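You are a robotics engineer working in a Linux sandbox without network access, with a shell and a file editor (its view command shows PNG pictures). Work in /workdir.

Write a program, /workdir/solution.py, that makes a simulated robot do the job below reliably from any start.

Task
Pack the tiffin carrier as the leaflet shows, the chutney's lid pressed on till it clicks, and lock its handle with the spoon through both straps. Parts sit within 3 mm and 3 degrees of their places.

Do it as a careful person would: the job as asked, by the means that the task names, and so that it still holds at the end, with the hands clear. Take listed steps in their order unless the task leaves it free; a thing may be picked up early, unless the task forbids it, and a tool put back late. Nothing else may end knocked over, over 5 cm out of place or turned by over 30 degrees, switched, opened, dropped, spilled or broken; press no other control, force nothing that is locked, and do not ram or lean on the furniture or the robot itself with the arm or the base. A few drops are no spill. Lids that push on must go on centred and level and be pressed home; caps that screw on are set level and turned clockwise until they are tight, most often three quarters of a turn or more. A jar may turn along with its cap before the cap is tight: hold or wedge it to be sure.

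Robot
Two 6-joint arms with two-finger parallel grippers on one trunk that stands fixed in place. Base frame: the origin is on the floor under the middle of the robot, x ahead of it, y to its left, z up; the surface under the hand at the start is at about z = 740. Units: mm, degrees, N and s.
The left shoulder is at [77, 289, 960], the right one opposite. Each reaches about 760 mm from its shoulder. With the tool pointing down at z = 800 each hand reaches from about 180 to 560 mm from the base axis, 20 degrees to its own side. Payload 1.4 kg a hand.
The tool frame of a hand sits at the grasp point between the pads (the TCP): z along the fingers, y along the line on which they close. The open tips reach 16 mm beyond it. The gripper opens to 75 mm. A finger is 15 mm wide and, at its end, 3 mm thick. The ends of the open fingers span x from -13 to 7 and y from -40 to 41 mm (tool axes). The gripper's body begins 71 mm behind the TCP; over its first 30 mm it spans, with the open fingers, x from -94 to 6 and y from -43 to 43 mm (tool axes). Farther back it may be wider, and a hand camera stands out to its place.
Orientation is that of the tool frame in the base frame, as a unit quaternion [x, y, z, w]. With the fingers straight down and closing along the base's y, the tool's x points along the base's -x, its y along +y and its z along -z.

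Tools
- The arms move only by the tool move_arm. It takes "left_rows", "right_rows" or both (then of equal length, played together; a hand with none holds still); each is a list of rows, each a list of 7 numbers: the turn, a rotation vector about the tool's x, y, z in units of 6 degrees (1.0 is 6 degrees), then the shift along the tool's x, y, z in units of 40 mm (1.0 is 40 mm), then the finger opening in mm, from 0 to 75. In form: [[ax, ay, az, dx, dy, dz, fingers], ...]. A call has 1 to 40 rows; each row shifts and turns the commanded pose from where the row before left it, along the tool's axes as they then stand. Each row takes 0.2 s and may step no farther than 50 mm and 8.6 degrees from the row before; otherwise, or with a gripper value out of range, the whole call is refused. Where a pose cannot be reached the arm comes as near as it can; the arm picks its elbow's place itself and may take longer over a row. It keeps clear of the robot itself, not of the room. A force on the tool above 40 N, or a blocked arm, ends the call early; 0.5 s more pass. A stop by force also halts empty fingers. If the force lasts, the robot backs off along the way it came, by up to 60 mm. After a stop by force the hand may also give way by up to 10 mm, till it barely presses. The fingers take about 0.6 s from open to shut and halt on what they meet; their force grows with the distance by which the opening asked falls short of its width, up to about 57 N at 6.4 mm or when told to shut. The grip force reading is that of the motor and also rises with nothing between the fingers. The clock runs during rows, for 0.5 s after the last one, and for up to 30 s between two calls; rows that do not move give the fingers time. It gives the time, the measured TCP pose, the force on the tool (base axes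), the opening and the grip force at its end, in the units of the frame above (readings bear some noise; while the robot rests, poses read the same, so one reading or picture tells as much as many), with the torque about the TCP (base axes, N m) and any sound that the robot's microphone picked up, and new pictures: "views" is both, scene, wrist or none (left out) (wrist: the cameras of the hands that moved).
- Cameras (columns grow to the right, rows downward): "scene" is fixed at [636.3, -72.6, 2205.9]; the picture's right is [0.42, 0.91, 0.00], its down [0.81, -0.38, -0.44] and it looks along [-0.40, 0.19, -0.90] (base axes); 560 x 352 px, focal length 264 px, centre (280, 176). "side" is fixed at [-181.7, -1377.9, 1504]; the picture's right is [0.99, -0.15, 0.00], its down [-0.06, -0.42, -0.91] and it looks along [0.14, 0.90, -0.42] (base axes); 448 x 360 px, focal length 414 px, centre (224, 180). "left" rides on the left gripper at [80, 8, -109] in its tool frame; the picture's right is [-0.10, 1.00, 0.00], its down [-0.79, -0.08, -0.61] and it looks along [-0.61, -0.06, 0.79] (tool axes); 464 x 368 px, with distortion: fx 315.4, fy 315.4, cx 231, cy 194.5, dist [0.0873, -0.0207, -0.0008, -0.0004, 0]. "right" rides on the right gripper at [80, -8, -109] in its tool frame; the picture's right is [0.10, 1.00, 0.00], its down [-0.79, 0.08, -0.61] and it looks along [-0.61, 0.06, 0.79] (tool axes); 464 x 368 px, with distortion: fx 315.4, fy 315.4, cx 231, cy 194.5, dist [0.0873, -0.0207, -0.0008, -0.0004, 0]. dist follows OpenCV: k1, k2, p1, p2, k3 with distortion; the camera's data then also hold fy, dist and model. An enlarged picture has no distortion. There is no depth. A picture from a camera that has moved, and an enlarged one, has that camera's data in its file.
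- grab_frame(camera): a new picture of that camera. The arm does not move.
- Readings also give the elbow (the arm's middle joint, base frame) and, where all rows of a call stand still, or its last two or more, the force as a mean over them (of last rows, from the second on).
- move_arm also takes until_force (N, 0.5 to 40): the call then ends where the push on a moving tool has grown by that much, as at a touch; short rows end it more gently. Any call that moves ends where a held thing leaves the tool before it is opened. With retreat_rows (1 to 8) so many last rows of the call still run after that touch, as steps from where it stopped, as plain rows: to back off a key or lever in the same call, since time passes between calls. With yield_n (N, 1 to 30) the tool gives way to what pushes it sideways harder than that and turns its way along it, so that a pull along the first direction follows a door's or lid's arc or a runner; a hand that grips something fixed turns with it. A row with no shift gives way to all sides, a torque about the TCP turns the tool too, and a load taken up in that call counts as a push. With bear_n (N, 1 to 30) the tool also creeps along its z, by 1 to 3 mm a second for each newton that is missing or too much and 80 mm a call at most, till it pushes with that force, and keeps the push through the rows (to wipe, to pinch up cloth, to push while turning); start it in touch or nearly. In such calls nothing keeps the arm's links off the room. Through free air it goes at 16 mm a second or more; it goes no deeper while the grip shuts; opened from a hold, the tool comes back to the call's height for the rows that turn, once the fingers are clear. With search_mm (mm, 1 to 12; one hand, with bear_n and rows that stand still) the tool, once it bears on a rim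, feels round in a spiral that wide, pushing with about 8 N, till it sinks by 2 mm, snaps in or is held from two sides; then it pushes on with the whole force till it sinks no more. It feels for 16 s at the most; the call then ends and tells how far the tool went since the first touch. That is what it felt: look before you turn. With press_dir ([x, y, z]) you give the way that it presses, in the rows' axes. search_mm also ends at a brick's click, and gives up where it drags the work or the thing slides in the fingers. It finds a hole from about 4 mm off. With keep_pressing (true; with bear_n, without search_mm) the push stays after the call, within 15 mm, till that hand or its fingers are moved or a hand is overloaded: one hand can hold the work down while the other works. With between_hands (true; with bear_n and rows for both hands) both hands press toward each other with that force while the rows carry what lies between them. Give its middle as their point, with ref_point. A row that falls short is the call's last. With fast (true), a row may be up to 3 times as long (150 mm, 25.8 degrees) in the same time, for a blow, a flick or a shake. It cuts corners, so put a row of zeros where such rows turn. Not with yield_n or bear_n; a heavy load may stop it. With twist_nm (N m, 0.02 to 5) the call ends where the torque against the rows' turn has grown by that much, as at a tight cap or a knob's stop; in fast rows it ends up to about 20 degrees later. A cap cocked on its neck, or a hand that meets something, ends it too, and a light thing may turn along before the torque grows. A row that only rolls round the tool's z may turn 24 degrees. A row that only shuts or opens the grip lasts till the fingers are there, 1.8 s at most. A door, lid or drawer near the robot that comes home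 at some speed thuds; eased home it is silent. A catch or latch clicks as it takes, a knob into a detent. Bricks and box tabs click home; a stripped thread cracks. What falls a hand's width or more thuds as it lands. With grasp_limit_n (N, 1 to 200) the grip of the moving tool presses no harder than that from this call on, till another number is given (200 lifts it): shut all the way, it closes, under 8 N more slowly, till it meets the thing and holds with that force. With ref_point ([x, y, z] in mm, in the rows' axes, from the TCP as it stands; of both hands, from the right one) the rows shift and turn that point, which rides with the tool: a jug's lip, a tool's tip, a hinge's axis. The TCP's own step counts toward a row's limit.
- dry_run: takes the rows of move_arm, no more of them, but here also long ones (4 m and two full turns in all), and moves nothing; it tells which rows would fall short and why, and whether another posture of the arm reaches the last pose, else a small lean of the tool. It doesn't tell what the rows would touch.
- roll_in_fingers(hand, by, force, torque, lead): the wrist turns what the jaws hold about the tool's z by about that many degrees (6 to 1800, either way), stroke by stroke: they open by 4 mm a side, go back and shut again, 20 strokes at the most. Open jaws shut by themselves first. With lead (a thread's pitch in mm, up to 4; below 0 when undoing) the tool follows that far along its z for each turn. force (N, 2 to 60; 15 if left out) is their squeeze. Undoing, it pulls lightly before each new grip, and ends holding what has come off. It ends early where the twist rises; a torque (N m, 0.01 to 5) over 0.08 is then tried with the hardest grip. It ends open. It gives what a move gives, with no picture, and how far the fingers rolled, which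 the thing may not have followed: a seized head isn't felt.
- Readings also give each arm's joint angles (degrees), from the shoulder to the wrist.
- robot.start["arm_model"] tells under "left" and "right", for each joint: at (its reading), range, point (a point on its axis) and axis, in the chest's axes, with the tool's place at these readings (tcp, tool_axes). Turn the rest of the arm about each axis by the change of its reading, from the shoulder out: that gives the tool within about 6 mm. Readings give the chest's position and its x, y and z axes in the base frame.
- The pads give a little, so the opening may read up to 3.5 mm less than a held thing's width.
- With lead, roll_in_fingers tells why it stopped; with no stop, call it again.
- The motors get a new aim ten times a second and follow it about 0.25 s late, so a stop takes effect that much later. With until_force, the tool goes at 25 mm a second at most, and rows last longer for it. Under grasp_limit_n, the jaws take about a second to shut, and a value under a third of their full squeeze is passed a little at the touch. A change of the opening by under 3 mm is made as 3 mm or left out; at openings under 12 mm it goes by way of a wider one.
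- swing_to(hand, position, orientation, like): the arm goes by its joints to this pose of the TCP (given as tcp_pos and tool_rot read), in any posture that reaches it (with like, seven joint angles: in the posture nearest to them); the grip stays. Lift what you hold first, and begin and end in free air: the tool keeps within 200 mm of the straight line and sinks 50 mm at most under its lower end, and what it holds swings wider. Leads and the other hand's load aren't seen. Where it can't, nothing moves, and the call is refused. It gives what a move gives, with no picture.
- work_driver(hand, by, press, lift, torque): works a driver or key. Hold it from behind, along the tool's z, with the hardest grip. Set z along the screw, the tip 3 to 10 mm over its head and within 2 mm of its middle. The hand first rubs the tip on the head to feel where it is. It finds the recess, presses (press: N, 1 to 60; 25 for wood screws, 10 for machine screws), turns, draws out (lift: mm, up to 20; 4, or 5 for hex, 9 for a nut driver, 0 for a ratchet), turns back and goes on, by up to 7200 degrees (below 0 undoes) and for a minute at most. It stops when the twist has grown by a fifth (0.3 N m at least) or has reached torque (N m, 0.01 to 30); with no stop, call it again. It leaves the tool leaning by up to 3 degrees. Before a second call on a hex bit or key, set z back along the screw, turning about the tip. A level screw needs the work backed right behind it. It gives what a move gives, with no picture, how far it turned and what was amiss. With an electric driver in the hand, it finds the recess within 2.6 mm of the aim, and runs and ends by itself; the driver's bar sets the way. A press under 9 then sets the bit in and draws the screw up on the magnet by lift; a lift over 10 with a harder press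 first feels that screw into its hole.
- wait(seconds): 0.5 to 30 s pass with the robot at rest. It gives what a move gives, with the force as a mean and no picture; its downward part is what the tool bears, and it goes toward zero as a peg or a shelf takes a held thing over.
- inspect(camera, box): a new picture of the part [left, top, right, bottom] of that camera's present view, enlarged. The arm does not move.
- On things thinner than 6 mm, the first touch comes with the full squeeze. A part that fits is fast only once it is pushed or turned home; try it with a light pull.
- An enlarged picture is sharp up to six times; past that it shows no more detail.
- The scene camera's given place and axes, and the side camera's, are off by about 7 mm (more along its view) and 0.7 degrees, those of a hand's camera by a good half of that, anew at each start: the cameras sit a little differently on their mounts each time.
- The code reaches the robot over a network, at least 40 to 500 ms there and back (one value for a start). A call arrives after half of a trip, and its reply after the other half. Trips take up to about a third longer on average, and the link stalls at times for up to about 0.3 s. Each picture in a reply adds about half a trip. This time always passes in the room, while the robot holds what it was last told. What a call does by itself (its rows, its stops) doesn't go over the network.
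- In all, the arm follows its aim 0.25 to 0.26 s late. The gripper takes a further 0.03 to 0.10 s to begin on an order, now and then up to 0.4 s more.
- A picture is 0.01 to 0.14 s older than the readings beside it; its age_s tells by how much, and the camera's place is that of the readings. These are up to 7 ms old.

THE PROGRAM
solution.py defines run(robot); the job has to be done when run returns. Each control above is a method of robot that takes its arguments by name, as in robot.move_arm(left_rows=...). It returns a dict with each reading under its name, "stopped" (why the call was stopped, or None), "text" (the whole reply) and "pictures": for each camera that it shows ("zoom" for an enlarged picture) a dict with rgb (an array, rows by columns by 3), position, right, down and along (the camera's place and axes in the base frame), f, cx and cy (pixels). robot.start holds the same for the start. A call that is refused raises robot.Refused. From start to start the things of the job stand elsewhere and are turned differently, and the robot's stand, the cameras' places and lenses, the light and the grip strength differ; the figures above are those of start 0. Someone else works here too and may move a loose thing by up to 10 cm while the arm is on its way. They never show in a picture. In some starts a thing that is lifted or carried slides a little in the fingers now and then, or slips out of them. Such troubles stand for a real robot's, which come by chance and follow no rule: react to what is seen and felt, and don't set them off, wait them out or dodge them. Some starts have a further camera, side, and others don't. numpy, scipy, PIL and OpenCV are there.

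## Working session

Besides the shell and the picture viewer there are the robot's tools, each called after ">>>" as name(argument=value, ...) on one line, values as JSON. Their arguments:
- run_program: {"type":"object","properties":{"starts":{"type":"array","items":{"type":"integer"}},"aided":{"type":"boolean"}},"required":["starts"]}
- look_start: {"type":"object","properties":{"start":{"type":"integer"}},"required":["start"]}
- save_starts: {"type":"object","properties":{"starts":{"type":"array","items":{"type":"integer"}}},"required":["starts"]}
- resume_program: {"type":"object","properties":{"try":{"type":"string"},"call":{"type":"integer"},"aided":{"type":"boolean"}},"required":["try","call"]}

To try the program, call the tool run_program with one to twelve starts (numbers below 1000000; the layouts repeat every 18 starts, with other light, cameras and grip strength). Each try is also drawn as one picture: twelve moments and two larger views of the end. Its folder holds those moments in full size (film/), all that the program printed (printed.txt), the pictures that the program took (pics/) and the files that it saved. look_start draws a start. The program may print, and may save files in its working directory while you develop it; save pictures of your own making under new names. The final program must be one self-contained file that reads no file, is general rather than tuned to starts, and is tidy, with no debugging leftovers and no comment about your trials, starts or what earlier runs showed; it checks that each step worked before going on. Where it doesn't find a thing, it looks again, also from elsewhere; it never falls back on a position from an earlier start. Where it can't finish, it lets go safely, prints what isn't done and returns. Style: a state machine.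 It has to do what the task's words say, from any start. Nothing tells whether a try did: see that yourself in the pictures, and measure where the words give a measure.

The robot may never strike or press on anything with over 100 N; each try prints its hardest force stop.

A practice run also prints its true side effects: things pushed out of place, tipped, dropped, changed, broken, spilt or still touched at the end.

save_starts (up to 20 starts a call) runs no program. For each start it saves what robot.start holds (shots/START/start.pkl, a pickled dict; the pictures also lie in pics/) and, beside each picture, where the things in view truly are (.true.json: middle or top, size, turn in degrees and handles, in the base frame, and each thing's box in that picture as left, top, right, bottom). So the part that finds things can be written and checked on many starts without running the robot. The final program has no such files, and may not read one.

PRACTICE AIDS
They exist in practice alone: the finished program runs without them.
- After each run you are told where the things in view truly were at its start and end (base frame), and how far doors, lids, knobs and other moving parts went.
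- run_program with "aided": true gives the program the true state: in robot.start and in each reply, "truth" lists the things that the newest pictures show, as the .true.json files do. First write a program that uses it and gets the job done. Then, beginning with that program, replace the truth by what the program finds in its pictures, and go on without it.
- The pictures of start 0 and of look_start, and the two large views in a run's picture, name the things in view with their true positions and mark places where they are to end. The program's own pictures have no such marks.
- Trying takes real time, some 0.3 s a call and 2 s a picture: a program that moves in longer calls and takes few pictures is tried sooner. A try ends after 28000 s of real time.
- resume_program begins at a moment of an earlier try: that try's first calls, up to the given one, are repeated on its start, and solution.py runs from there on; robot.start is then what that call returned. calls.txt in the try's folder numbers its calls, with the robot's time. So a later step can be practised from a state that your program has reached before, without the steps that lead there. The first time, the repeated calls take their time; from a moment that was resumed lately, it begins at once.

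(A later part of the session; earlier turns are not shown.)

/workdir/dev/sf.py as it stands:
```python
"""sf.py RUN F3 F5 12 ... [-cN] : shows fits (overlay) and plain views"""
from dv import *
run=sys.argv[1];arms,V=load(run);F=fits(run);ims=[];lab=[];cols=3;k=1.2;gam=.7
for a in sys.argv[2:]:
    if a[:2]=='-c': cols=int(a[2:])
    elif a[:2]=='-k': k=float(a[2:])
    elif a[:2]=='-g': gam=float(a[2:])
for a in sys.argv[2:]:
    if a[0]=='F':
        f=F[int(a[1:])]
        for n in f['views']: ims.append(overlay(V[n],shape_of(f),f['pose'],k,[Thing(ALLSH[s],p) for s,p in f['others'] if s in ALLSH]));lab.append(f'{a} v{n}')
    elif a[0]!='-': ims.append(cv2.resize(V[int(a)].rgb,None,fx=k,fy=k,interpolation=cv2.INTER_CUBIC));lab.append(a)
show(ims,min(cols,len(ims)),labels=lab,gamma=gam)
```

```bash
cd /workdir; cat src/h_room.py
```

```text
# ----------------------------------------------------------------------------------------------
# The room: clearances, routes and viewpoints
# ----------------------------------------------------------------------------------------------

LIFT = 55 * EZ
FROM_ABOVE, FROM_BESIDE = 0.8, 0.4   # sines of the angles at which a camera looks down
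PARKED = np.array([-25.0, -10, 90, 60, 90, 0])
UNSURVEYED = Shape("unsurveyed space", boxes=[[(150, -900, 900), (900, 900, 915)], [(650, -900, 900), (660, 900, 1030)],
                                              [(300, 660, 900), (900, 900, 990)]])
NEIGHBOURS = Shape("things beside the job", boxes=[[(330, 5, 0), (1200, 900, 100)], [(330, 80, 0), (1200, 900, 250)]])
ROOM_FOR_HAND = Shape("hand", boxes=[[(-105, -70, -170), (120, 70, -45)], [(-70, -60, -45), (20, 60, 25)]])


class Room:
    """What is known to stand on the table, and how the arms get past it."""

    def __init__(self, arms):
        self.arms, self.things, self.frame, self.bare = arms, [], None, None
        self.fixtures = [STAND, Thing(UNSURVEYED, np.eye(4))]
        self.floor, self.left_edge = UNSURVEYED.boxes[0][1, 2], 0.0
        self.rng = np.random.default_rng(0)
        arms[0].twin, arms[1].twin = arms[::-1]

    def add(self, things):
        """Notes things of the job. Others are taken to stand beyond the leftmost of them."""
        self.things += things
        self.left_edge = max(self.left_edge, *(thing.skin[:, 1].max() for thing in things))
        self.fixtures[2:] = [Thing(NEIGHBOURS, shift(0, self.left_edge, TABLE_Z))]

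    @contextmanager
    def keeping_above(self, height):
        """Within this, the hands reckon with unknown things of some height."""
        self.floor += height
        try:
            yield
        finally:
            self.floor -= height

    def on_carrier(self, at):
        return length((at - self.frame.pose)[:2, 3]) < 55

    def way_off(self, shape, at):
        """The straight move that frees a thing from where it sits."""
        if not self.on_carrier(at):
            return LIFT
        if shape is SPOON:
            return (180 - (at - self.frame.pose)[:3, 3] @ at[:3, 0]) * at[:3, 0]
        if shape in (TIN, LID, HANDLE):
            return (self.frame.pose[2, 3] + FRAME.top + 12 - at[2, 3]) * EZ
        return 35 * EZ if shape is CAP else LIFT

    def loads(self):
        """The things in the hands, where they now are."""
        for arm in self.arms:
            if arm.held:
                arm.held.pose = arm.pose @ arm.grasp
        return [arm.held for arm in self.arms if arm.held]

    def body_of(self, arm, hand=ROOM_FOR_HAND):
        """An arm as things that are in the other one's way."""
        joints = arm.chain.frames(arm.q)[1]
        links = Shape("arm", rods=[[a, b, 55] for a, b in itertools.pairwise(joints[:4])],
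                      balls=[[p, (70, 70, 70)] for p in joints[2:5]])
        held = [Thing(arm.held.shape, arm.pose @ arm.grasp)] if arm.held else []
        return [Thing(links, np.eye(4)), Thing(hand, arm.pose), *held]

    def screening(self, arm):
        """The parts of the robot that may be in the way of an arm's camera."""
        return [STAND, *self.body_of(arm.twin, Hand(arm.twin.width))[:2]]

    def clearance(self, tools, opening, without=None, held=None, most=12):
        """How far the hand at these poses, with a thing held in its frame, stays from the things."""
        things = [thing for thing in self.things if thing is not without]
        skin = np.vstack([np.zeros((0, 3))] + [thing.skin for thing in things])
        gaps = gap_to(things, transform(tools, finger_corners(opening)[:, :3].reshape(-1, 3)), most).min(1)
        for first in range(0, len(tools), 100):
            local = transform(inverse(tools[first:first + 100]), skin)
            i, j = np.nonzero(np.all(np.abs(local - [8, 0, -92]) < np.add([102, 64, 108], most), axis=-1))
            np.minimum.at(gaps, first + i, Hand(opening).distance(local[i, j]))
            if held and things:
                gaps[first:first + 100] = np.minimum(gaps[first:first + 100], gap_to([held], local, most).min(1))
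        return gaps

    def elbow_room(self, arm, q, opening, held=None, most=40):
        """How far the arm in these postures stays from the fixtures, the other arm and its own shoulder,
        and how far its forearm stays from the things."""
        tools, joints, _ = arm.chain.frames(arm.link_angles(q))
        load = [transform(held.pose, held.shape.skin[::3])] if held else []
        points = transform(tools, np.vstack([hand_points(opening), *load]))
        motor = 1.6 * joints[:, 4:5] - 0.6 * transform(tools, [WRIST])
        forearm = np.concatenate([np.linspace(joints[:, 2], joints[:, 3], 7, axis=1), motor], 1)
        own = np.concatenate([joints[:, :1] - 20 * EZ, np.linspace(joints[:, 1], joints[:, 2], 7, axis=1)], 1)
        around_it = self.fixtures + self.body_of(arm.twin)
        return np.min([gap_to(around_it, points, most).min(1),
                       gap_to(around_it + self.things, forearm, most + 42).min(1) - 42,
                       length(points[:, :, None] - own[:, None]).min((1, 2)) - 45], axis=0)

    def leeway(self, arm, q, most=40):
        """How far the arm in these postures, as it now is, stays from everything."""
        opening, tools = max(arm.width, arm.opening), arm.pose_at(q)
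        held = arm.held and Thing(arm.held.shape, arm.grasp)
        points = np.vstack([hand_points(opening), *([transform(held.pose, held.shape.skin)] if held else [])])
        return np.min([self.elbow_room(arm, q, opening, held, most), self.clearance(tools, opening, None, held, most),
                       transform(tools, points)[..., 2].min(1) - self.floor], axis=0)

    def postures(self, arm, count):
        """Random postures with the hand over the table."""
        q = self.rng.uniform([-45, -50, 45, -75, 25, -105], [95, 70, 160, 80, 155, 105], (count, 6))
        tools = arm.chain.forward(q)
        x, y, z = tools[:, :3, 3].T
        return q[(x > 190) & (np.abs(y) < 620) & (z > 955) & (z < 1200) & (tools[:, 2, 2] < 0.3)]

    def risks(self, arm, q):
        """Weights of postures, so that things are carried low and well inside the table's edges."""
        spots = arm.chain.forward(q)[:, :3, 3]
        return 1 + bool(arm.held) * (edge_risk(spots) + np.maximum(0, spots[:, 2] - 800) / 100)

    def route(self, arm, goal):
        """The shortest way to a posture, of some random ones, that keeps well clear of everything."""
        ends = np.array([arm.q, goal])
        raised = [[q] + [r for r in arm.joints_for(pose(at=np.outer([50, 110], EZ)) @ arm.pose_at(q))
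                         if arm.chain.margin(r) > 0] + [q - [0, 12, 0, 0, 0, 0]] for q in ends]
        routes = [[a, b] for a in raised[0] for b in raised[1]]
        for a, b in routes * 14:
            via = (a + b) / 2 + self.rng.normal(size=6) * self.rng.uniform(0, 1) * [25, 20, 20, 15, 10, 20]
            via[1] -= self.rng.uniform(0, 25)
            if arm.chain.margin(via) > 0:
                routes.append([a, via, b])
        at_ends = self.leeway(arm, ends) - 1.5
        paths = [joint_path([ends[0], *vias, goal], np.clip(at_ends.min() / 6, 0.8, 2.5)) for vias in routes]
        lengths = [length(np.diff(path, axis=0) * [1, 1, 0.7, 0.4, 0.4, 0.2]) @ self.risks(arm, path[1:]) for path in paths]
        for wanted, most_tilt in ((30, 14), (16, 25)):
            for i in np.argsort(lengths):
                tools = arm.pose_at(paths[i])
                if arm.held and arm.held.shape is CUP and tilt_of(tools @ arm.grasp).max() > most_tilt:
                    continue
                gone = np.abs(paths[i][:, None] - ends).max(-1)
                needed = np.minimum(wanted, (at_ends + 0.5 * gone).min(1))
                if all(np.all(self.leeway(arm, paths[i][k::4]) >= needed[k::4]) for k in range(4)):
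                    return [q for q in routes[i] if np.abs(q - ends).max(1).min() > 0] + [goal]
        raise Setback("no free way for the %s arm" % arm.side)

    def travel(self, arm, goal):
        if np.abs(goal - arm.q).max() > 1:
            arm.swing(*self.route(arm, goal), step=3 if arm.held else 5)

    def park(self):
        for arm in self.arms:
            if not arm.held:
                self.travel(arm, PARKED)

    def viewpoint(self, arm, points, eyes, steepness):
        """A posture, and its worth, from which the camera sees points well and not as from other eyes."""
        middle, count = points.mean(0), 4000
        nearest = np.clip(3.4 * length(points - middle).max(), 200, 360)
        ways = unit(self.rng.normal(size=(count, 3)) + 1.6 * steepness * EZ)
        ranges = nearest + self.rng.exponential(70, count)
        sideways = unit(np.cross(ways, self.rng.normal(size=(count, 3))))
        rots = np.stack([sideways, np.cross(sideways, ways), -ways], -1) @ turn(EX, -15)
        cameras = pose(rots, middle + ranges[:, None] * ways)
        q = arm.joints_for(cameras @ inverse(arm.mount), rounds=3)
        worth = -ranges / 400 - 3 * (ways[:, 2] - steepness) ** 2 - np.abs(q - arm.q).max(1) / 400
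        for eye in eyes:
            worth -= 1.5 * np.clip(ways @ unit(eye - middle), 0, 1) ** 4
        index = np.flatnonzero(arm.chain.margin(q) > 3)
        index = index[np.argsort(-worth[index])[:400]]
        index = index[self.leeway(arm, q[index]) > 25][:40] if len(index) else index
        if not len(index):
            return None, -np.inf
        hiding, some = self.things + self.loads() + self.screening(arm), thinned(points, 40)
        seen = [in_sight(hiding, some, camera[:3, 3]) & in_picture(camera, some) for camera in cameras[index]]
        worth = worth[index] + 3 * np.mean(seen, axis=1)
        return q[index[worth.argmax()]], worth.max()

    def sighting(self, arm, tool, points):
        """A posture with the hand close to a pose, and turned like it, whose camera sees some points."""
        steps = np.arange(-140, 141, 28)
        offsets = grid(steps, steps, [0, 35, 70, 120])
        tools, points = pose(at=offsets) @ tool, thinned(points, 40)
        local, eye = transform(inverse(tools), points), arm.mount[:3, 3]
        x, y, z = np.moveaxis(transform(inverse(arm.mount), local), -1, 0)
        seen = (np.abs(x) < 0.68 * z) & (y > -0.56 * z) & (y < 0.3 * z)
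        for reach in range(80, 150, 4):
            seen[seen] = Hand(arm.width).distance(eye + reach * unit(local[seen] - eye)) > 2
        if arm.held:
            seen[seen] = in_sight([Thing(arm.held.shape, arm.grasp)], local[seen], eye)
        worth = np.minimum(seen.mean(1), 0.85) - length(offsets) / 450
        q = arm.joints_for(tools)
        index = np.flatnonzero(arm.chain.margin(q) > 1)
        index = index[np.argsort(-worth[index])[:120]]
        index = index[self.leeway(arm, q[index]) > 14]
        if not len(index):
            raise Setback("the %s hand cannot get a view there" % arm.side)
        return q[index[0]]

    def look(self, arm, points):
        view = arm.look_at(points)
        view.screening = self.screening(arm)
        return view

    def views_of(self, points, *steepnesses):
        """Pictures of some points from different sides, taken by whichever hands are empty."""
        views = []
        for _ in range(len(steepnesses) + 3):
            eyes, steepness = [view.pose[:3, 3] for view in views], steepnesses[len(views)]
            options = [(*self.viewpoint(arm, points, eyes, steepness), arm) for arm in self.arms if not arm.held]
            q, _, arm = max(options, key=lambda option: option[1])
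            if q is not None:
                with suppress(Setback):
                    self.travel(arm, q)
                    views.append(self.look(arm, points))
            if len(views) == len(steepnesses):
                return views
        raise Setback("no hand can get a view")

    def tour(self, with_leaflet):
        """Pictures of the whole table."""
        views = []
        for arm in self.arms:
            self.park()
            for q in [] if arm.held else self.survey_postures(arm, with_leaflet):
                with suppress(Setback):
                    self.travel(arm, q)
                    views.append(arm.look())
        self.park()
        return views

    def survey_postures(self, arm, with_leaflet):
        """Postures from which the camera sees the arm's side of the table a few times over, and
        others, as unlike as can be, from which it sees the print of the leaflet behind the things."""
        q = self.postures(arm, 16000)
        q = q[self.leeway(arm, q) > 35]
        cameras = arm.pose_at(q) @ arm.mount
        table = grid(np.arange(170, 790, 40), arm.sign * np.arange(-80, 680, 40), [TABLE_Z])
        ways = table - cameras[:, None, :3, 3]
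        worth = in_picture(cameras, table) * unit(ways)[..., 2] ** 2 / np.maximum(length(ways), 330) ** 2
        worth /= worth.max(0) + 1e-12
        chosen, seen = [], np.zeros(len(table))
        for _ in range(13):
            chosen.append(np.argmax(np.sqrt(worth) @ (seen + 0.15) ** -2))
            seen += worth[chosen[-1]]
        backdrop = grid([800], np.arange(-150, 351, 50), [820, 880, 940])
        facing = np.flatnonzero(in_picture(cameras, backdrop).mean(1) > 0.6)
        for _ in range(12 * with_leaflet):
            unlike = length(((q[facing, None] - q[chosen[12:]]) / q[facing].std(0))).min(1)
            chosen.append(facing[unlike.argmax()])
        tour = [arm.q]
        while chosen:
            tour.append(q[chosen.pop(np.abs(q[chosen] - tour[-1]).max(1).argmin())])
        return tour[1:]


def edge_risk(spots):
    """Grows toward the table's near edges, over which a thing could roll."""
    return np.maximum(0, np.maximum(290 - spots[:, 0], -230 - spots[:, 1])) / 25


def in_picture(cameras, points):
    """Whether hand cameras at these poses show the points beyond their open fingers."""
    x, y, z = np.moveaxis(transform(inverse(cameras), points), -1, 0)
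    return (y > -0.56 * z) & (np.abs(x) < 0.67 * z) & ((y < -0.15 * z) | (np.abs(x) < 0.22 * z) & (y < 0.3 * z))
```

```bash
cd /workdir; cat src/g_find.py; sed -n 1,131p src/b_shapes.py | grep -v '^$' | head -120
```

```text
# ----------------------------------------------------------------------------------------------
# Finding things: patches of the right colour and size seen from above, then their outlines
# ----------------------------------------------------------------------------------------------

TABLE_TINT = (0, 0, -0.1), (0.09, 0.09, 0.35)
STEEL = (0.16, 0.05, 0.7), (0.09, 0.09, 0.45)
# For each shape: its tint with that tint's spread, and the height on it at which it shows.
COLOURS = {
    FRAME: (*STEEL, 3), TIN: (*STEEL, 47), LID: (*STEEL, 17), SPOON: (*STEEL, 2),
    HANDLE: ((0.12, 0.07, -0.55), (0.1, 0.1, 0.25), 38), REST: ((0.5, -0.3, -0.3), (0.15, 0.25, 0.45), 3),
    PADDU: ((0.64, -0.52, -0.4), (0.15, 0.22, 0.4), 13), IDLI: ((0.18, 0.04, 0.73), (0.08, 0.08, 0.28), 10),
    LADDU: ((0.41, -1.25, 0.33), (0.15, 0.55, 0.35), 15), CUP: ((-0.12, -0.88, 0.29), (0.08, 0.25, 0.3), 25),
    CAP: ((-0.65, -0.43, 0.46), (0.24, 0.14, 0.3), 11)}
CONTENTS = (CUP, CAP, PADDU, IDLI, LADDU)
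ROUND = (TIN, LID, *CONTENTS)
WHOLE_TABLE = np.array([[150, -580], [880, 720]])
CELL = 3.0


def table_colour(views):
    spots = grid(np.arange(250, 650, 10), np.arange(-300, 500, 10), [TABLE_Z])
    pixels = [view.project(spots) for view in views]
    return np.median(np.vstack([sample(view.smooth, p[view.shows(p)]) for view, p in zip(views, pixels)]), axis=0)


def likeness(colour, views, spots):
    """How well what is seen at some spots agrees with a colour, from 0 to 1."""
    tint, spread = colour[:2]
    total, count = np.zeros(len(spots)), np.full(len(spots), 1e-3)
    for view in views:
        forward, _, steepness = unit(view.pose[:3, 3] - spots).T
        past_stand = (spots[:, 0] - STAND_X) * steepness + (STAND_Z - spots[:, 2]) * forward > 0
        index = np.flatnonzero((steepness > 0.5) & past_stand)
        pixels = view.project(spots[index])
        seen = view.shows(pixels)
        index, weight = index[seen], steepness[index[seen]] ** 4
        total[index] += weight * np.exp(-0.5 * np.sum(((view.tints(pixels[seen]) - tint) / spread) ** 2, 1))
        count[index] += weight
    return total / count


def patches(shape, views, area, z):
    """Poses at which a shape would cover a patch of its colour, with their scores."""
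    xs, ys = (np.arange(low, high, CELL) for low, high in np.clip(area, *WHOLE_TABLE).T)
    height = COLOURS[shape][2]
    field = likeness(COLOURS[shape], views, grid(xs, ys, [z + height])).reshape(len(xs), -1).astype(np.float32)
    steps = CELL * np.arange(-int(shape.radius / CELL) - 4, int(shape.radius / CELL) + 5)
    cells, disc = grid(steps, steps, [height]), shape in ROUND or shape is FRAME
    yaws, scores = [0] if disc else np.arange(0, 360 if shape is SPOON else 180, 3), []
    for yaw in yaws:
        gaps = length(cells[:, :2]) - shape.radius if disc else shape.distance(cells @ turn(EZ, yaw))
        inside, beside = gaps < 0.5, (gaps > 2) & (gaps < 10)
        kernel = (inside / inside.sum() - beside / beside.sum()).reshape(len(steps), -1)
        scores.append(cv2.filter2D(field, -1, kernel, borderType=cv2.BORDER_CONSTANT))
    best, turns = np.max(scores, 0), np.argmax(scores, 0)
    peaks = 10 + np.argwhere(((best == ndimage.maximum_filter(best, 13)) & (best > 0.12))[10:-10, 10:-10])
    return [(best[i, j], upright([xs[i], ys[j], z], yaws[turns[i, j]])) for i, j in peaks]


def best_views(views, thing, count):
    points = transform(thing.pose, thing.shape.skin[::5])
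    worth = [view.shows(view.project(points)).mean() ** 2 * unit(view.pose[:3, 3] - thing.middle)[2]
             / length(view.pose[:3, 3] - thing.middle) for view in views]
    return [views[i] for i in np.argsort(worth)[::-1][:count]]


def likely_poses(shape, views, others, area, levels=()):
    """The patches that none of the other things accounts for, the best first."""
    levels = [TABLE_Z + 2, *levels] + [TABLE_Z + 15] * (shape is SPOON)
    free = [(score, guess) for z in levels for score, guess in patches(shape, views, area, z)
            if not any(overlap(Thing(shape, guess), thing) for thing in others)]
    return sorted(free, key=lambda patch: -patch[0])


def find(shape, views, others, count=1, area=WHOLE_TABLE, near=None, levels=(), least=1.17):
    """Up to so many things of a shape that are none of the others, and not far from a place."""
    rated = []
    for score, guess in likely_poses(shape, views, others, area, levels)[:count + 5]:
        chosen = best_views(views, Thing(shape, guess), 6)
        tilt = 0.8 * (shape is SPOON)
        spread = [3, 3, 2.5, tilt, tilt, 0 if shape in ROUND else 2]
        if shape is FRAME:
            guess = with_straps(Fit(FRAME_FOOT, guess, chosen, spread).pose, chosen)
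        fit = Fit(shape, guess, chosen, spread, others)
        far = 0 if near is None else np.clip((length(fit.pose[:3, 3] - near) - 480) / 150, 0, 0.4)
        merit = fit.support + score - far
        if fit.support > 0.75 and fit.seen > 0.4 and merit > least:
            rated.append((merit + fit.support, Thing(shape, fit.pose)))
    things = []
    for _, thing in sorted(rated, key=lambda item: -item[0]):
        if not any(overlap(thing, other) for other in things):
            things.append(thing)
    return things[:count]


def overlap(thing, other):
    fits_in = other.shape in (TIN, LID, FRAME) and thing.shape in CONTENTS
    if fits_in or {thing.shape, other.shape} == {SPOON, REST}:
        return False
    return min(other.distance(thing.pose[:3, 3]), thing.distance(other.pose[:3, 3])) < 8


def with_straps(foot, views):
    """The pose of the frame, given that of its round foot: turned so that its straps lie on edges."""
    def on_edges(at):
        return EdgeProfiles(STRAP_EDGES, at, views, np.zeros(6), at, (), 0).nearest(np.zeros(7), 2.5)[1].sum()

    return max((foot @ upright([0, 0, 0], yaw) for yaw in range(0, 180, 2)), key=on_edges)


def find_carrier(rim_height, views, others, area):
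    """The pose of the frame, from the ring of edges that the uppermost rim on it makes."""
    xs, ys = (np.arange(low, high, 1.5) for low, high in np.transpose(area))
    spots, field = grid(xs, ys, [TABLE_Z + rim_height]), 0
    for view in views:
        slope = np.sqrt(sum(np.sum(d**2, -1) for d in np.gradient(view.smooth, axis=(0, 1)))) / view.grain
        field += sample(np.float32(slope**2 / (slope**2 + 9)), view.project(spots)) * view.shows(view.project(spots))
    ring = np.float32(np.abs(1.5 * np.hypot(*np.ogrid[-45:46, -45:46]) - 59) < 2)
    scores = cv2.filter2D(np.float32(field).reshape(len(xs), -1), -1, ring - ring.mean(), borderType=cv2.BORDER_CONSTANT)
    peaks = np.flatnonzero(scores == ndimage.maximum_filter(scores, 13))
    for x, y, _ in spots[peaks[np.argsort(-scores.flat[peaks])[:8]]]:
        stack = Thing(Shape("stack", rings=[(0, 58, 0, rim_height)]), shift(x, y, TABLE_Z))
        if not any(overlap(stack, other) for other in others):
            fit = Fit(FRAME, with_straps(stack.pose, views), views, [2, 2, 1, 0, 0, 2], [stack, *others])
            if fit.support > 0.75 and fit.seen > 0.3:
                return fit.pose
    return None


def levelling(things):
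    """The small correction of the calibrated frame that puts the things' feet on the table."""
    feet = np.array([thing.pose[:3, 3] for thing in things if not thing.shape.soft and thing.shape is not SPOON])
    middle = feet.mean(0)
    spots = feet[:, :2] - middle[:2]
    slope = np.linalg.solve(spots.T @ spots + 60**2 * np.eye(2), spots.T @ feet[:, 2])
    return pose(from_rotvec(np.degrees([-slope[1], slope[0], 0])), [*middle[:2], TABLE_Z]) @ shift(*-middle)


def find_leaflet(points, rng):
    """The leaflet's stand, from the features that lie in a plane leaning away from the robot."""
    points = points[np.all((points > [500, -600, TABLE_Z + 5]) & (points < [1200, 600, 1100]), axis=1)]
    a, b, c = points[rng.integers(0, len(points), (3, 300))]
    normals = unit(np.cross(b - a, c - a))
    inside = np.abs(np.einsum("nij,nj->ni", points - a[:, None], normals)) < 3
    sheet = points[inside[np.argmax(inside.sum(1) * (np.abs(normals[:, 0]) > 0.3))]]
    normal = np.linalg.svd(sheet - sheet.mean(0), full_matrices=False)[2][2]
    normal = normal * np.sign(normal[2])
    across = unit(np.cross(EZ, normal))
    at = pose(np.c_[across, np.cross(normal, across), normal], sheet.mean(0))
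    low, high = np.percentile(transform(inverse(at), sheet), [0.5, 99.5], axis=0)
    return Thing(Shape("leaflet", boxes=[[low - [35, 80, 60], high + [35, 35, 0]]]), at)


def bare_spots(views, things):
    """Spots where nothing but known things stands, with the radius that is flat there."""
    xs, ys = (np.arange(low, high, 5) for low, high in WHOLE_TABLE.T)
    spots = grid(xs, ys, [TABLE_Z])
    steel = [thing for thing in things if thing.shape in (TIN, LID, HANDLE, CUP, CAP)]
    bare = (likeness(TABLE_TINT, views, spots) > 0.4) | (gap_to(steel, spots, 20) < 15)
    bare = ndimage.median_filter(bare.reshape(len(xs), -1), 3)
    radii = 5 * ndimage.distance_transform_edt(np.pad(bare, 1))[1:-1, 1:-1]
    table = np.c_[spots, radii.ravel()].reshape(len(xs), -1, 4)[::4, ::4].reshape(-1, 4)
    spots = np.vstack([table] + [[*thing.pose[:3, 3], 32] for thing in things if thing.shape.soft])
    return spots[:, :3], spots[:, 3]


# ----------------------------------------------------------------------------------------------
# Shapes: solids for clearances and outlines for finding things. Origins are under their middles.
# ----------------------------------------------------------------------------------------------
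def around(count):
    angles = np.linspace(0, 2 * np.pi, count, endpoint=False)
    return np.c_[np.cos(angles), np.sin(angles), np.zeros(count)]
def along(a, b, spacing):
    count = max(1, round(length(np.subtract(b, a)) / spacing))
    return np.linspace(a, b, 2 * count + 1)[1::2]
def beyond(*excess):
    """Signed distance from a solid, given how far a point lies outside it along each of its axes."""
    return np.sqrt(sum(np.maximum(e, 0) ** 2 for e in excess)) + np.minimum(reduce(np.maximum, excess), 0)
class Shape:
    """rings: (inner radius, outer radius, foot, top); boxes: (corner, corner); rods: (end, end,
    radius); balls, a little flat below and above: (middle, radii). Sharp edges are circles:
    (radius, height) and lines: corners."""
    def __init__(self, name, rings=(), boxes=(), rods=(), balls=(), circles=(), lines=(), spacing=4, soft=False):
        self.name, self.rings, self.soft = name, rings, soft
        self.boxes = [np.sort(np.array(box, float), axis=0) for box in boxes]
        self.rods = [(np.array(a, float), np.array(b, float), radius) for a, b, radius in rods]
        self.balls = [np.array(ball, float) for ball in balls]
        self.edges = []
        for radius, z in circles:
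            spokes = around(int(32 + radius))
            self.edges.append((radius * spokes + z * EZ, np.cross(EZ, spokes)))
        for a, b in (pair for line in lines for pair in itertools.pairwise(np.array(line, float))):
            self.edges.append((along(a, b, spacing * np.clip(length(b - a) / 40, 0.4, 2)), unit(b - a)))
        skin = [outer * around(int(8 + outer)) + z * EZ for _, outer, foot, top in rings
                for z in np.linspace(top, foot, 1 + int((top - foot + 12) / 18))]
        skin += [(inner or outer / 2) * around(int(8 + 2.5 * inner)) + top * EZ for inner, outer, _, top in rings]
        skin += [grid(*(np.linspace(a, b, 2 + int((b - a) / 9)) for a, b in box.T)) for box in self.boxes]
        skin += [along(a, b, 8) + radius * way for a, b, radius in self.rods for way in (EY, -EY, EZ)]
        globe = np.vstack([np.cos(a) * around(int(1 + 27 * np.cos(a))) + np.sin(a) * EZ
                           for a in np.radians([-90, -40, 0, 18, 36, 54, 72])])
        self.skin = np.vstack(skin + [middle + radii * globe for middle, radii in self.balls])
        self.middle = (self.skin.min(0) + self.skin.max(0)) / 2
        self.size, self.top = length(self.skin - self.middle).max(), self.skin[:, 2].max()
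        self.radius = length(self.skin[:, :2]).max()
    def distance(self, points):
        """Signed distance of points from the solid."""
        x, y, z = np.moveaxis(points, -1, 0)
        r, gaps = np.hypot(x, y), []
        for inner, outer, foot, top in self.rings:
            gaps.append(beyond(np.maximum((inner or -outer) - r, r - outer), np.maximum(foot - z, z - top)))
        for box in self.boxes:
            gaps.append(beyond(*(np.maximum(a - v, v - b) for v, (a, b) in zip((x, y, z), box.T))))
        for a, b, radius in self.rods:
            way = unit(b - a)
            s = (points - a) @ way
            gaps.append(beyond(length(points - a - s[..., None] * way) - radius, np.maximum(-s, s - length(b - a))))
        for middle, radii in self.balls:
            scaled = (points - middle) / radii + 1e-9
            level = length(scaled)
            gaps.append(level * (level - 1) / length(scaled / radii))
        return np.min(gaps, axis=0)
    def outline(self, eye):
        """Points on the edges and silhouettes as seen from the eye, with their tangents."""
        parts = list(self.edges)
        for a, b, radius in self.rods:
            side = radius * unit(np.cross(b - a, eye - a))
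            parts += [(along(a, b, 4) + way * side, unit(b - a)) for way in (1, -1)]
        for middle, radii in self.balls:
            toward = (eye - middle) / radii
            far, first = length(toward), unit(np.cross(toward, [1, 0.01, 0]))
            spokes = around(64)[:, :2] @ [first, np.cross(toward / far, first)]
            rim = toward / far**2 + np.sqrt(1 - far**-2) * spokes
            tangents, flat = np.cross(toward, spokes), middle[2] / radii[2]
            cut = np.abs(rim[:, 2]) > flat
            rim[cut] = np.c_[np.sqrt(1 - flat**2) * unit(rim[cut, :2]), flat * np.sign(rim[cut, 2])]
            tangents[cut] = np.cross(EZ, rim[cut])
            parts.append((middle + radii * rim, unit(radii * tangents)))
        return np.vstack([p for p, _ in parts]), np.vstack([t + 0 * p for p, t in parts])
def both_ends(items):
    """Corners or ends of items at +x, and their mirror images at -x."""
    return [[np.multiply(p, [way, 1, 1]) if np.ndim(p) else p for p in item] for way in (1, -1) for item in items]
class Thing:
    """A shape at a pose."""
    def __init__(self, shape, at):
        self.shape, self.pose = shape, at
    @property
    def middle(self):
        return transform(self.pose, self.shape.middle)
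    @property
    def skin(self):
        return transform(self.pose, self.shape.skin)
    def distance(self, points):
        return self.shape.distance((points - self.pose[:3, 3]) @ self.pose[:3, :3])
def gap_to(things, points, most):
    """Distance of each point from the nearest of the things, up to a most."""
    gaps = np.full(points.shape[:-1], float(most))
    squares = np.einsum("...i,...i", points, points)
    for thing in things:
        middle = thing.middle
        near = squares - 2 * points @ middle + middle @ middle < (thing.shape.size + most) ** 2
        if near.any():
            gaps[near] = np.minimum(gaps[near], thing.distance(points[near]))
    return gaps
def in_sight(things, points, eye):
    """Which points the eye sees past the things."""
    ways, ends = unit(eye - points), length(eye - points)
    gone, clear = np.full(ends.shape, 0.6), np.ones(ends.shape, bool)
    for count in range(36):
        going = clear & (gone < ends)
        gaps = gap_to(things, (points + gone[..., None] * ways)[going], 40)
        clear[going] = gaps > -0.12
        gone[going] += np.maximum(gaps + 0.3, 0.6 + 0.03 * count)
    return clear
```

```bash
cd /workdir; awk '$1>=900 && $1<=1045' runs/045_start47/trace.txt | grep -v 'settle\| tin \|^[0-9]* --' | cut -c1-140; cat runs/045_start47/printed.txt | tail -5 | cut -c1-300; cat src/e_fit.py | sed -n 60,109p
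```

```text
900 fingers l (51,) 51.1 0.1
903 fingers l (75,) 74.9 0.1
907 F201 chutney cup [192, 193] [516.3 2.7 831.6] d [0 0.5 -0.8 0 0.3 0.] sup 0.92 seen 1.64 [0.1 0.1 0.1 0.4 0.3 0.]
907 == PLACED [0.1 0.1 -0.8] t0.3 
909 == MOVE 12 laddu l -90,10,-10 12,10,-10 m-2.1 
910 fingers l (46,) 46.1 0.1
913 F202 laddu [194] [363.6 -67.5 742.2] d [0.7 -0.2 0.3 0 0 -0.] sup 0.98 seen 0.94 [0.1 0.4 0.5 0 0 0.]
919 F203 laddu [195] [363.6 -67.7 742.7] d [0 -0.1 0.6 0 0 0.] sup 0.98 seen 0.97 [0.1 0.4 0.5 0 0 0.]
923 fingers l (24, 2) 31.7 7.4
928 F204 laddu [196] [370.1 -60.1 822.2] d [-0.1 -0.4 -0.4 0 0 0.] sup 1.00 seen 0.62 [0.3 0 0.4 0 0 0.]
932 F206 laddu [198] [471.6 -6.3 891.] d [0.2 0 -0.1 0 0 0.] sup 0.85 seen 0.64 [0.2 0 0.3 0 0 0.]
940 fingers l (36.5,) 36.7 0.0
944 fingers l (75,) 74.9 0.1
948 F210 laddu [200, 201] [466.4 -9.3 833.6] d [-1.8 -2.2 1.5 0 0 -0.] sup 0.99 seen 2.00 [0.1 0.1 0.2 0 0 0.]
948 F211 chutney cup [200, 201] [515.2 2.2 832.] d [0 -0.9 0.8 -0.8 0.7 -0.] sup 0.94 seen 1.65 [0.1 0.1 0.2 0.5 0.5 0.]
948 !! OFF [2.7 -0.7 1.5] t0.0 [11]
950 == NUDGE 12 laddu l 12,5,-10 12,5,-10 m0.0 
951 fingers l (36.5,) 36.7 0.1
954 F212 laddu [202] [464.6 -9.6 833.3] d [-1.8 -0.2 -0.3 0 0 0.] sup 0.90 seen 0.64 [0.4 0.1 0.6 0 0 0.]
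958 F213 laddu [203] [466.7 -9.5 833.3] d [2.1 0.1 0 0 0 0.] sup 0.81 seen 0.50 [0.5 0.1 0.5 0 0 0.]
958 F214 laddu [203] [466.9 -9.5 833.] d [2.3 0.1 -0.2 0 0 0.] sup 0.81 seen 0.50 [0.7 0.1 0.8 0 0 0.]
962 fingers l (24, 2) 31.0 6.2
969 fingers l (36.5,) 36.0 0.0
973 fingers l (75,) 74.9 0.0
977 F218 laddu [204, 205] [467.7 -7.1 831.3] d [-1.6 0.8 0.6 0 0 0.] sup 1.00 seen 1.53 [0.1 0.1 0.2 0 0 0.]
977 F219 chutney cup [204, 205] [516.4 1.8 830.1] d [-0.4 0.1 -0.5 -0.2 0.7 -0.] sup 0.92 seen 1.66 [0.1 0.1 0.2 0.5 0.4 0.]
977 !! OFF [0.2 -1.8 0.6] t0.0 [11]
979 == NUDGE 12 laddu l 2,5,-15 2,5,-15 m0.0 
980 fingers l (36.5,) 37.1 0.2
983 F220 laddu [206] [468.5 -7 832.1] d [0.8 0.1 0.8 0 0 0.] sup 0.80 seen 0.70 [0.4 0.1 0.5 0 0 0.]
983 F221 laddu [206] [467.7 -6.7 833.4] d [0 0.3 2.1 0 0 0.] sup 0.80 seen 0.69 [0.5 0.2 0.8 0 0 0.]
986 F222 laddu [207] [468.3 -6.6 832.5] d [-0.3 0.4 0.4 0 0 0.] sup 0.83 seen 0.56 [0.4 0.2 0.5 0 0 0.]
986 F223 laddu [207] [467.8 -6.4 833.1] d [-0.8 0.6 1 0 0 0.] sup 0.83 seen 0.56 [0.6 0.2 0.8 0 0 0.]
990 fingers l (24, 2) 31.0 4.3
997 fingers l (36.5,) 36.7 0.0
1001 fingers l (75,) 74.9 0.0
1005 F226 laddu [208, 209] [469.6 -6.8 832.3] d [-0.8 -0.6 0.8 0 0 0.] sup 0.93 seen 1.47 [0.1 0.1 0.2 0 0 0.]
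1005 F227 chutney cup [208, 209] [516.8 2.4 831.2] d [0 0 0.3 0.9 -1.2 -0.] sup 0.95 seen 1.61 [0.1 0.1 0.2 0.4 0.4 0.]
1005 == PLACED [0.1 -0.2 0.8] t0.0 [11]
1007 == MOVE 11 laddu r 10,40,-5 107,40,-5 m-2.1 
1008 fingers r (46,) 45.7 0.2
1010 F228 laddu [210] [481.2 -235.6 744.9] d [-0.3 -0.6 0.8 0 0 0.] sup 1.00 seen 1.00 [0.7 0.1 0.4 0 0 0.]
1013 F229 laddu [211] [480.8 -235.5 744.9] d [-1 0 0.4 0 0 0.] sup 1.00 seen 0.97 [0.7 0.2 0.3 0 0 0.]
1020 fingers r (24, 2) 31.7 5.7
1024 F230 laddu [212] [453.6 -237.8 801.5] d [0 0 -0.1 0 0 -0.] sup 0.97 seen 0.56 [0.3 0 0.4 0 0 0.]
1029 F232 laddu [214] [481.6 38 890.5] d [-0.1 0.2 0 0 0 -0.] sup 1.00 seen 0.58 [0.2 0 0.3 0 0 0.]
1033 F235 laddu [215, 216] [481 37.2 889.3] d [-0.7 -0.7 -1.3 0 0 0.] sup 0.91 seen 1.59 [0.4 0.1 0.1 0 0 0.]
            moves = guesses @ self.motion.T
            blur = np.clip(0.16 * np.median(moves.std(0)), 0.8, blur)
            field = ndimage.gaussian_filter1d(ndimage.maximum_filter1d(self.peaks, 2 * int(blur) + 1), blur)
            scores = field.ravel()[starts + np.clip(np.rint(moves), -self.half, self.half).astype(int)].mean(1)
            best = guesses[np.argsort(-scores * (1 - 0.004 * np.sum(guesses**2, 1)))[:40]]
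            parents, first, second = best[rng.integers(0, 40, (3, 700))]
            guesses = np.r_[best, parents + 0.45 * (first - second)]
        return best[0]

    def nearest(self, values, tolerance):
        """For each point its miss of the best edge close by, and that edge's worth."""
        misses = self.offsets - (self.motion @ values)[:, None]
        worth = self.peaks * np.exp(-0.5 * (misses / tolerance) ** 2)
        index = np.arange(len(worth)), worth.argmax(1)
        return misses[index], worth[index]

    def refine(self, values, prior, tolerances):
        for tolerance in tolerances:
            misses, worth = self.nearest(values, tolerance)
            weighted = self.motion.T * worth * min(1, 60 / len(worth))
            self.normal = weighted @ self.motion + np.eye(7)
            values = values + np.linalg.solve(self.normal, weighted @ misses + prior - values)
        return values


class Fit:
    """A shape's pose in some views, sought within twice the spread (mm and degrees) of a guess.

    support is the share of its visible outline that lies on edges, and doubt is the pose's spread."""

    def __init__(self, shape, guess, views, spread, others=(), axes=None):
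        spread = np.maximum(spread, 1e-3)
        axes = pose(at=transform(guess, shape.middle)) if axes is None else axes
        self.pose, self.support, self.doubt, self.seen = guess, 0.0, spread, 0.0
        total, rng = np.zeros(7), np.random.default_rng(0)
        for reach in (3, 0, 0):
            edges = EdgeProfiles(shape, self.pose, views, spread, axes, others, reach)
            self.seen = len(edges.peaks) / np.mean(edges.outline)
            if len(edges.peaks) < 12:
                self.support = 0.0
                return
            values = edges.refine(edges.search(rng) if reach else np.zeros(7), -total, (2, 2, 1.5, 1.5, 1.2, 1.2))
            total[:6] += values[:6]
            twist = values[:6] * spread
            self.pose = axes @ nudged(np.eye(4), twist) @ inverse(axes) @ self.pose
            axes = axes @ shift(*twist[:3])
            self.support = np.mean(edges.nearest(values, 1.2)[1] > 0.12)
            self.doubt = spread * np.sqrt(np.diag(np.linalg.inv(edges.normal)))[:6]
```

```bash
cd /workdir/dev; export OMP_NUM_THREADS=1 OPENBLAS_NUM_THREADS=1; python3 sf.py 045_start47 195 196 200 201 202 208 -c3 -k1.1; cd ..; awk '$1>=932 && $1<=944' runs/045_start47/trace.txt | cut -c1-140; for d in runs/045*; do grep -A60 'MOVE 1[12] laddu' $d/trace.txt | grep 'PLACED\|OFF' | cut -d']' -f1 | tr '\n' ' '; echo; done
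```

```text
932 F206 laddu [198] [471.6 -6.3 891.] d [0.2 0 -0.1 0 0 0.] sup 0.85 seen 0.64 [0.2 0 0.3 0 0 0.]
932 -- lower 188 444
933 settle l [465.3 -6.1 912.2] [0.1 0.5 0.7 0 0.1 0.] F [5.4 -4.2 1.2]
934 settle l [465.4 -5.8 894.7] [-0.1 0.4 0.4 0 0.1 0.1] F [5.3 -3.3 -0.3]
935 settle l [465.3 -6 876.5] [0.5 0.4 -0.4 -0.1 -0.1 0.1] F [0.4 -0.5 1.3]
936 settle l [465.3 -6.1 858.2] [-0.4 0.1 0 -0.2 -0.2 0.] F [0.8 1.1 1.9]
937 F207 tin [199] [500 7.9 826.5] d [-0.8 0 1.1 0 0 0.] sup 0.91 seen 0.32 [0.2 0.1 0.2 0 0 0.]
939 settle l [464.5 -6.1 859.3] [0.4 -0.1 0.2 -0.2 -0.1 0.1] F [-3 2.8 -0.2]
939 -- release 188 444
940 fingers l (36.5,) 36.7 0.0
941 settle l [465 -6.3 889.4] [-0.3 0 -2.3 0 0 -0.] F [0.7 -0.9 -2.5]
942 settle l [464.9 -6.2 918.2] [0 -0.5 -0.6 0 0 -0.] F [-5.6 2.9 -1.8]
944 fingers l (75,) 74.9 0.1
944 -- choose 188 444
944 -- check 188 444
786 == PLACED [0 0.5 -0.8 861 == PLACED [-0.3 0.9 -0.9 
677 == PLACED [-0.9 0.5 -0.4 720 == PLACED [-0.1 -0.9 0.5 
712 == PLACED [-0.7 1 -0.8 753 == PLACED [-0.9 -1.3 -0.5 
727 == PLACED [0.4 -0.1 0.1 770 == PLACED [-0.2 0.1 -0. 
760 !! OFF [-1.7 0.1 -0.1 798 == PLACED [0.3 -0.4 -0.3 845 == PLACED [0.2 -0.7 -0. 
708 == PLACED [-0.2 0.7 -0.7 814 == PLACED [0.6 0.3 0. 
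704 == PLACED [0.3 0.9 -0.4 789 == PLACED [0.4 0.6 -0.8 
948 !! OFF [2.7 -0.7 1.5 977 !! OFF [0.2 -1.8 0.6 1054 == PLACED [-0.6 -0.7 0.4 
```

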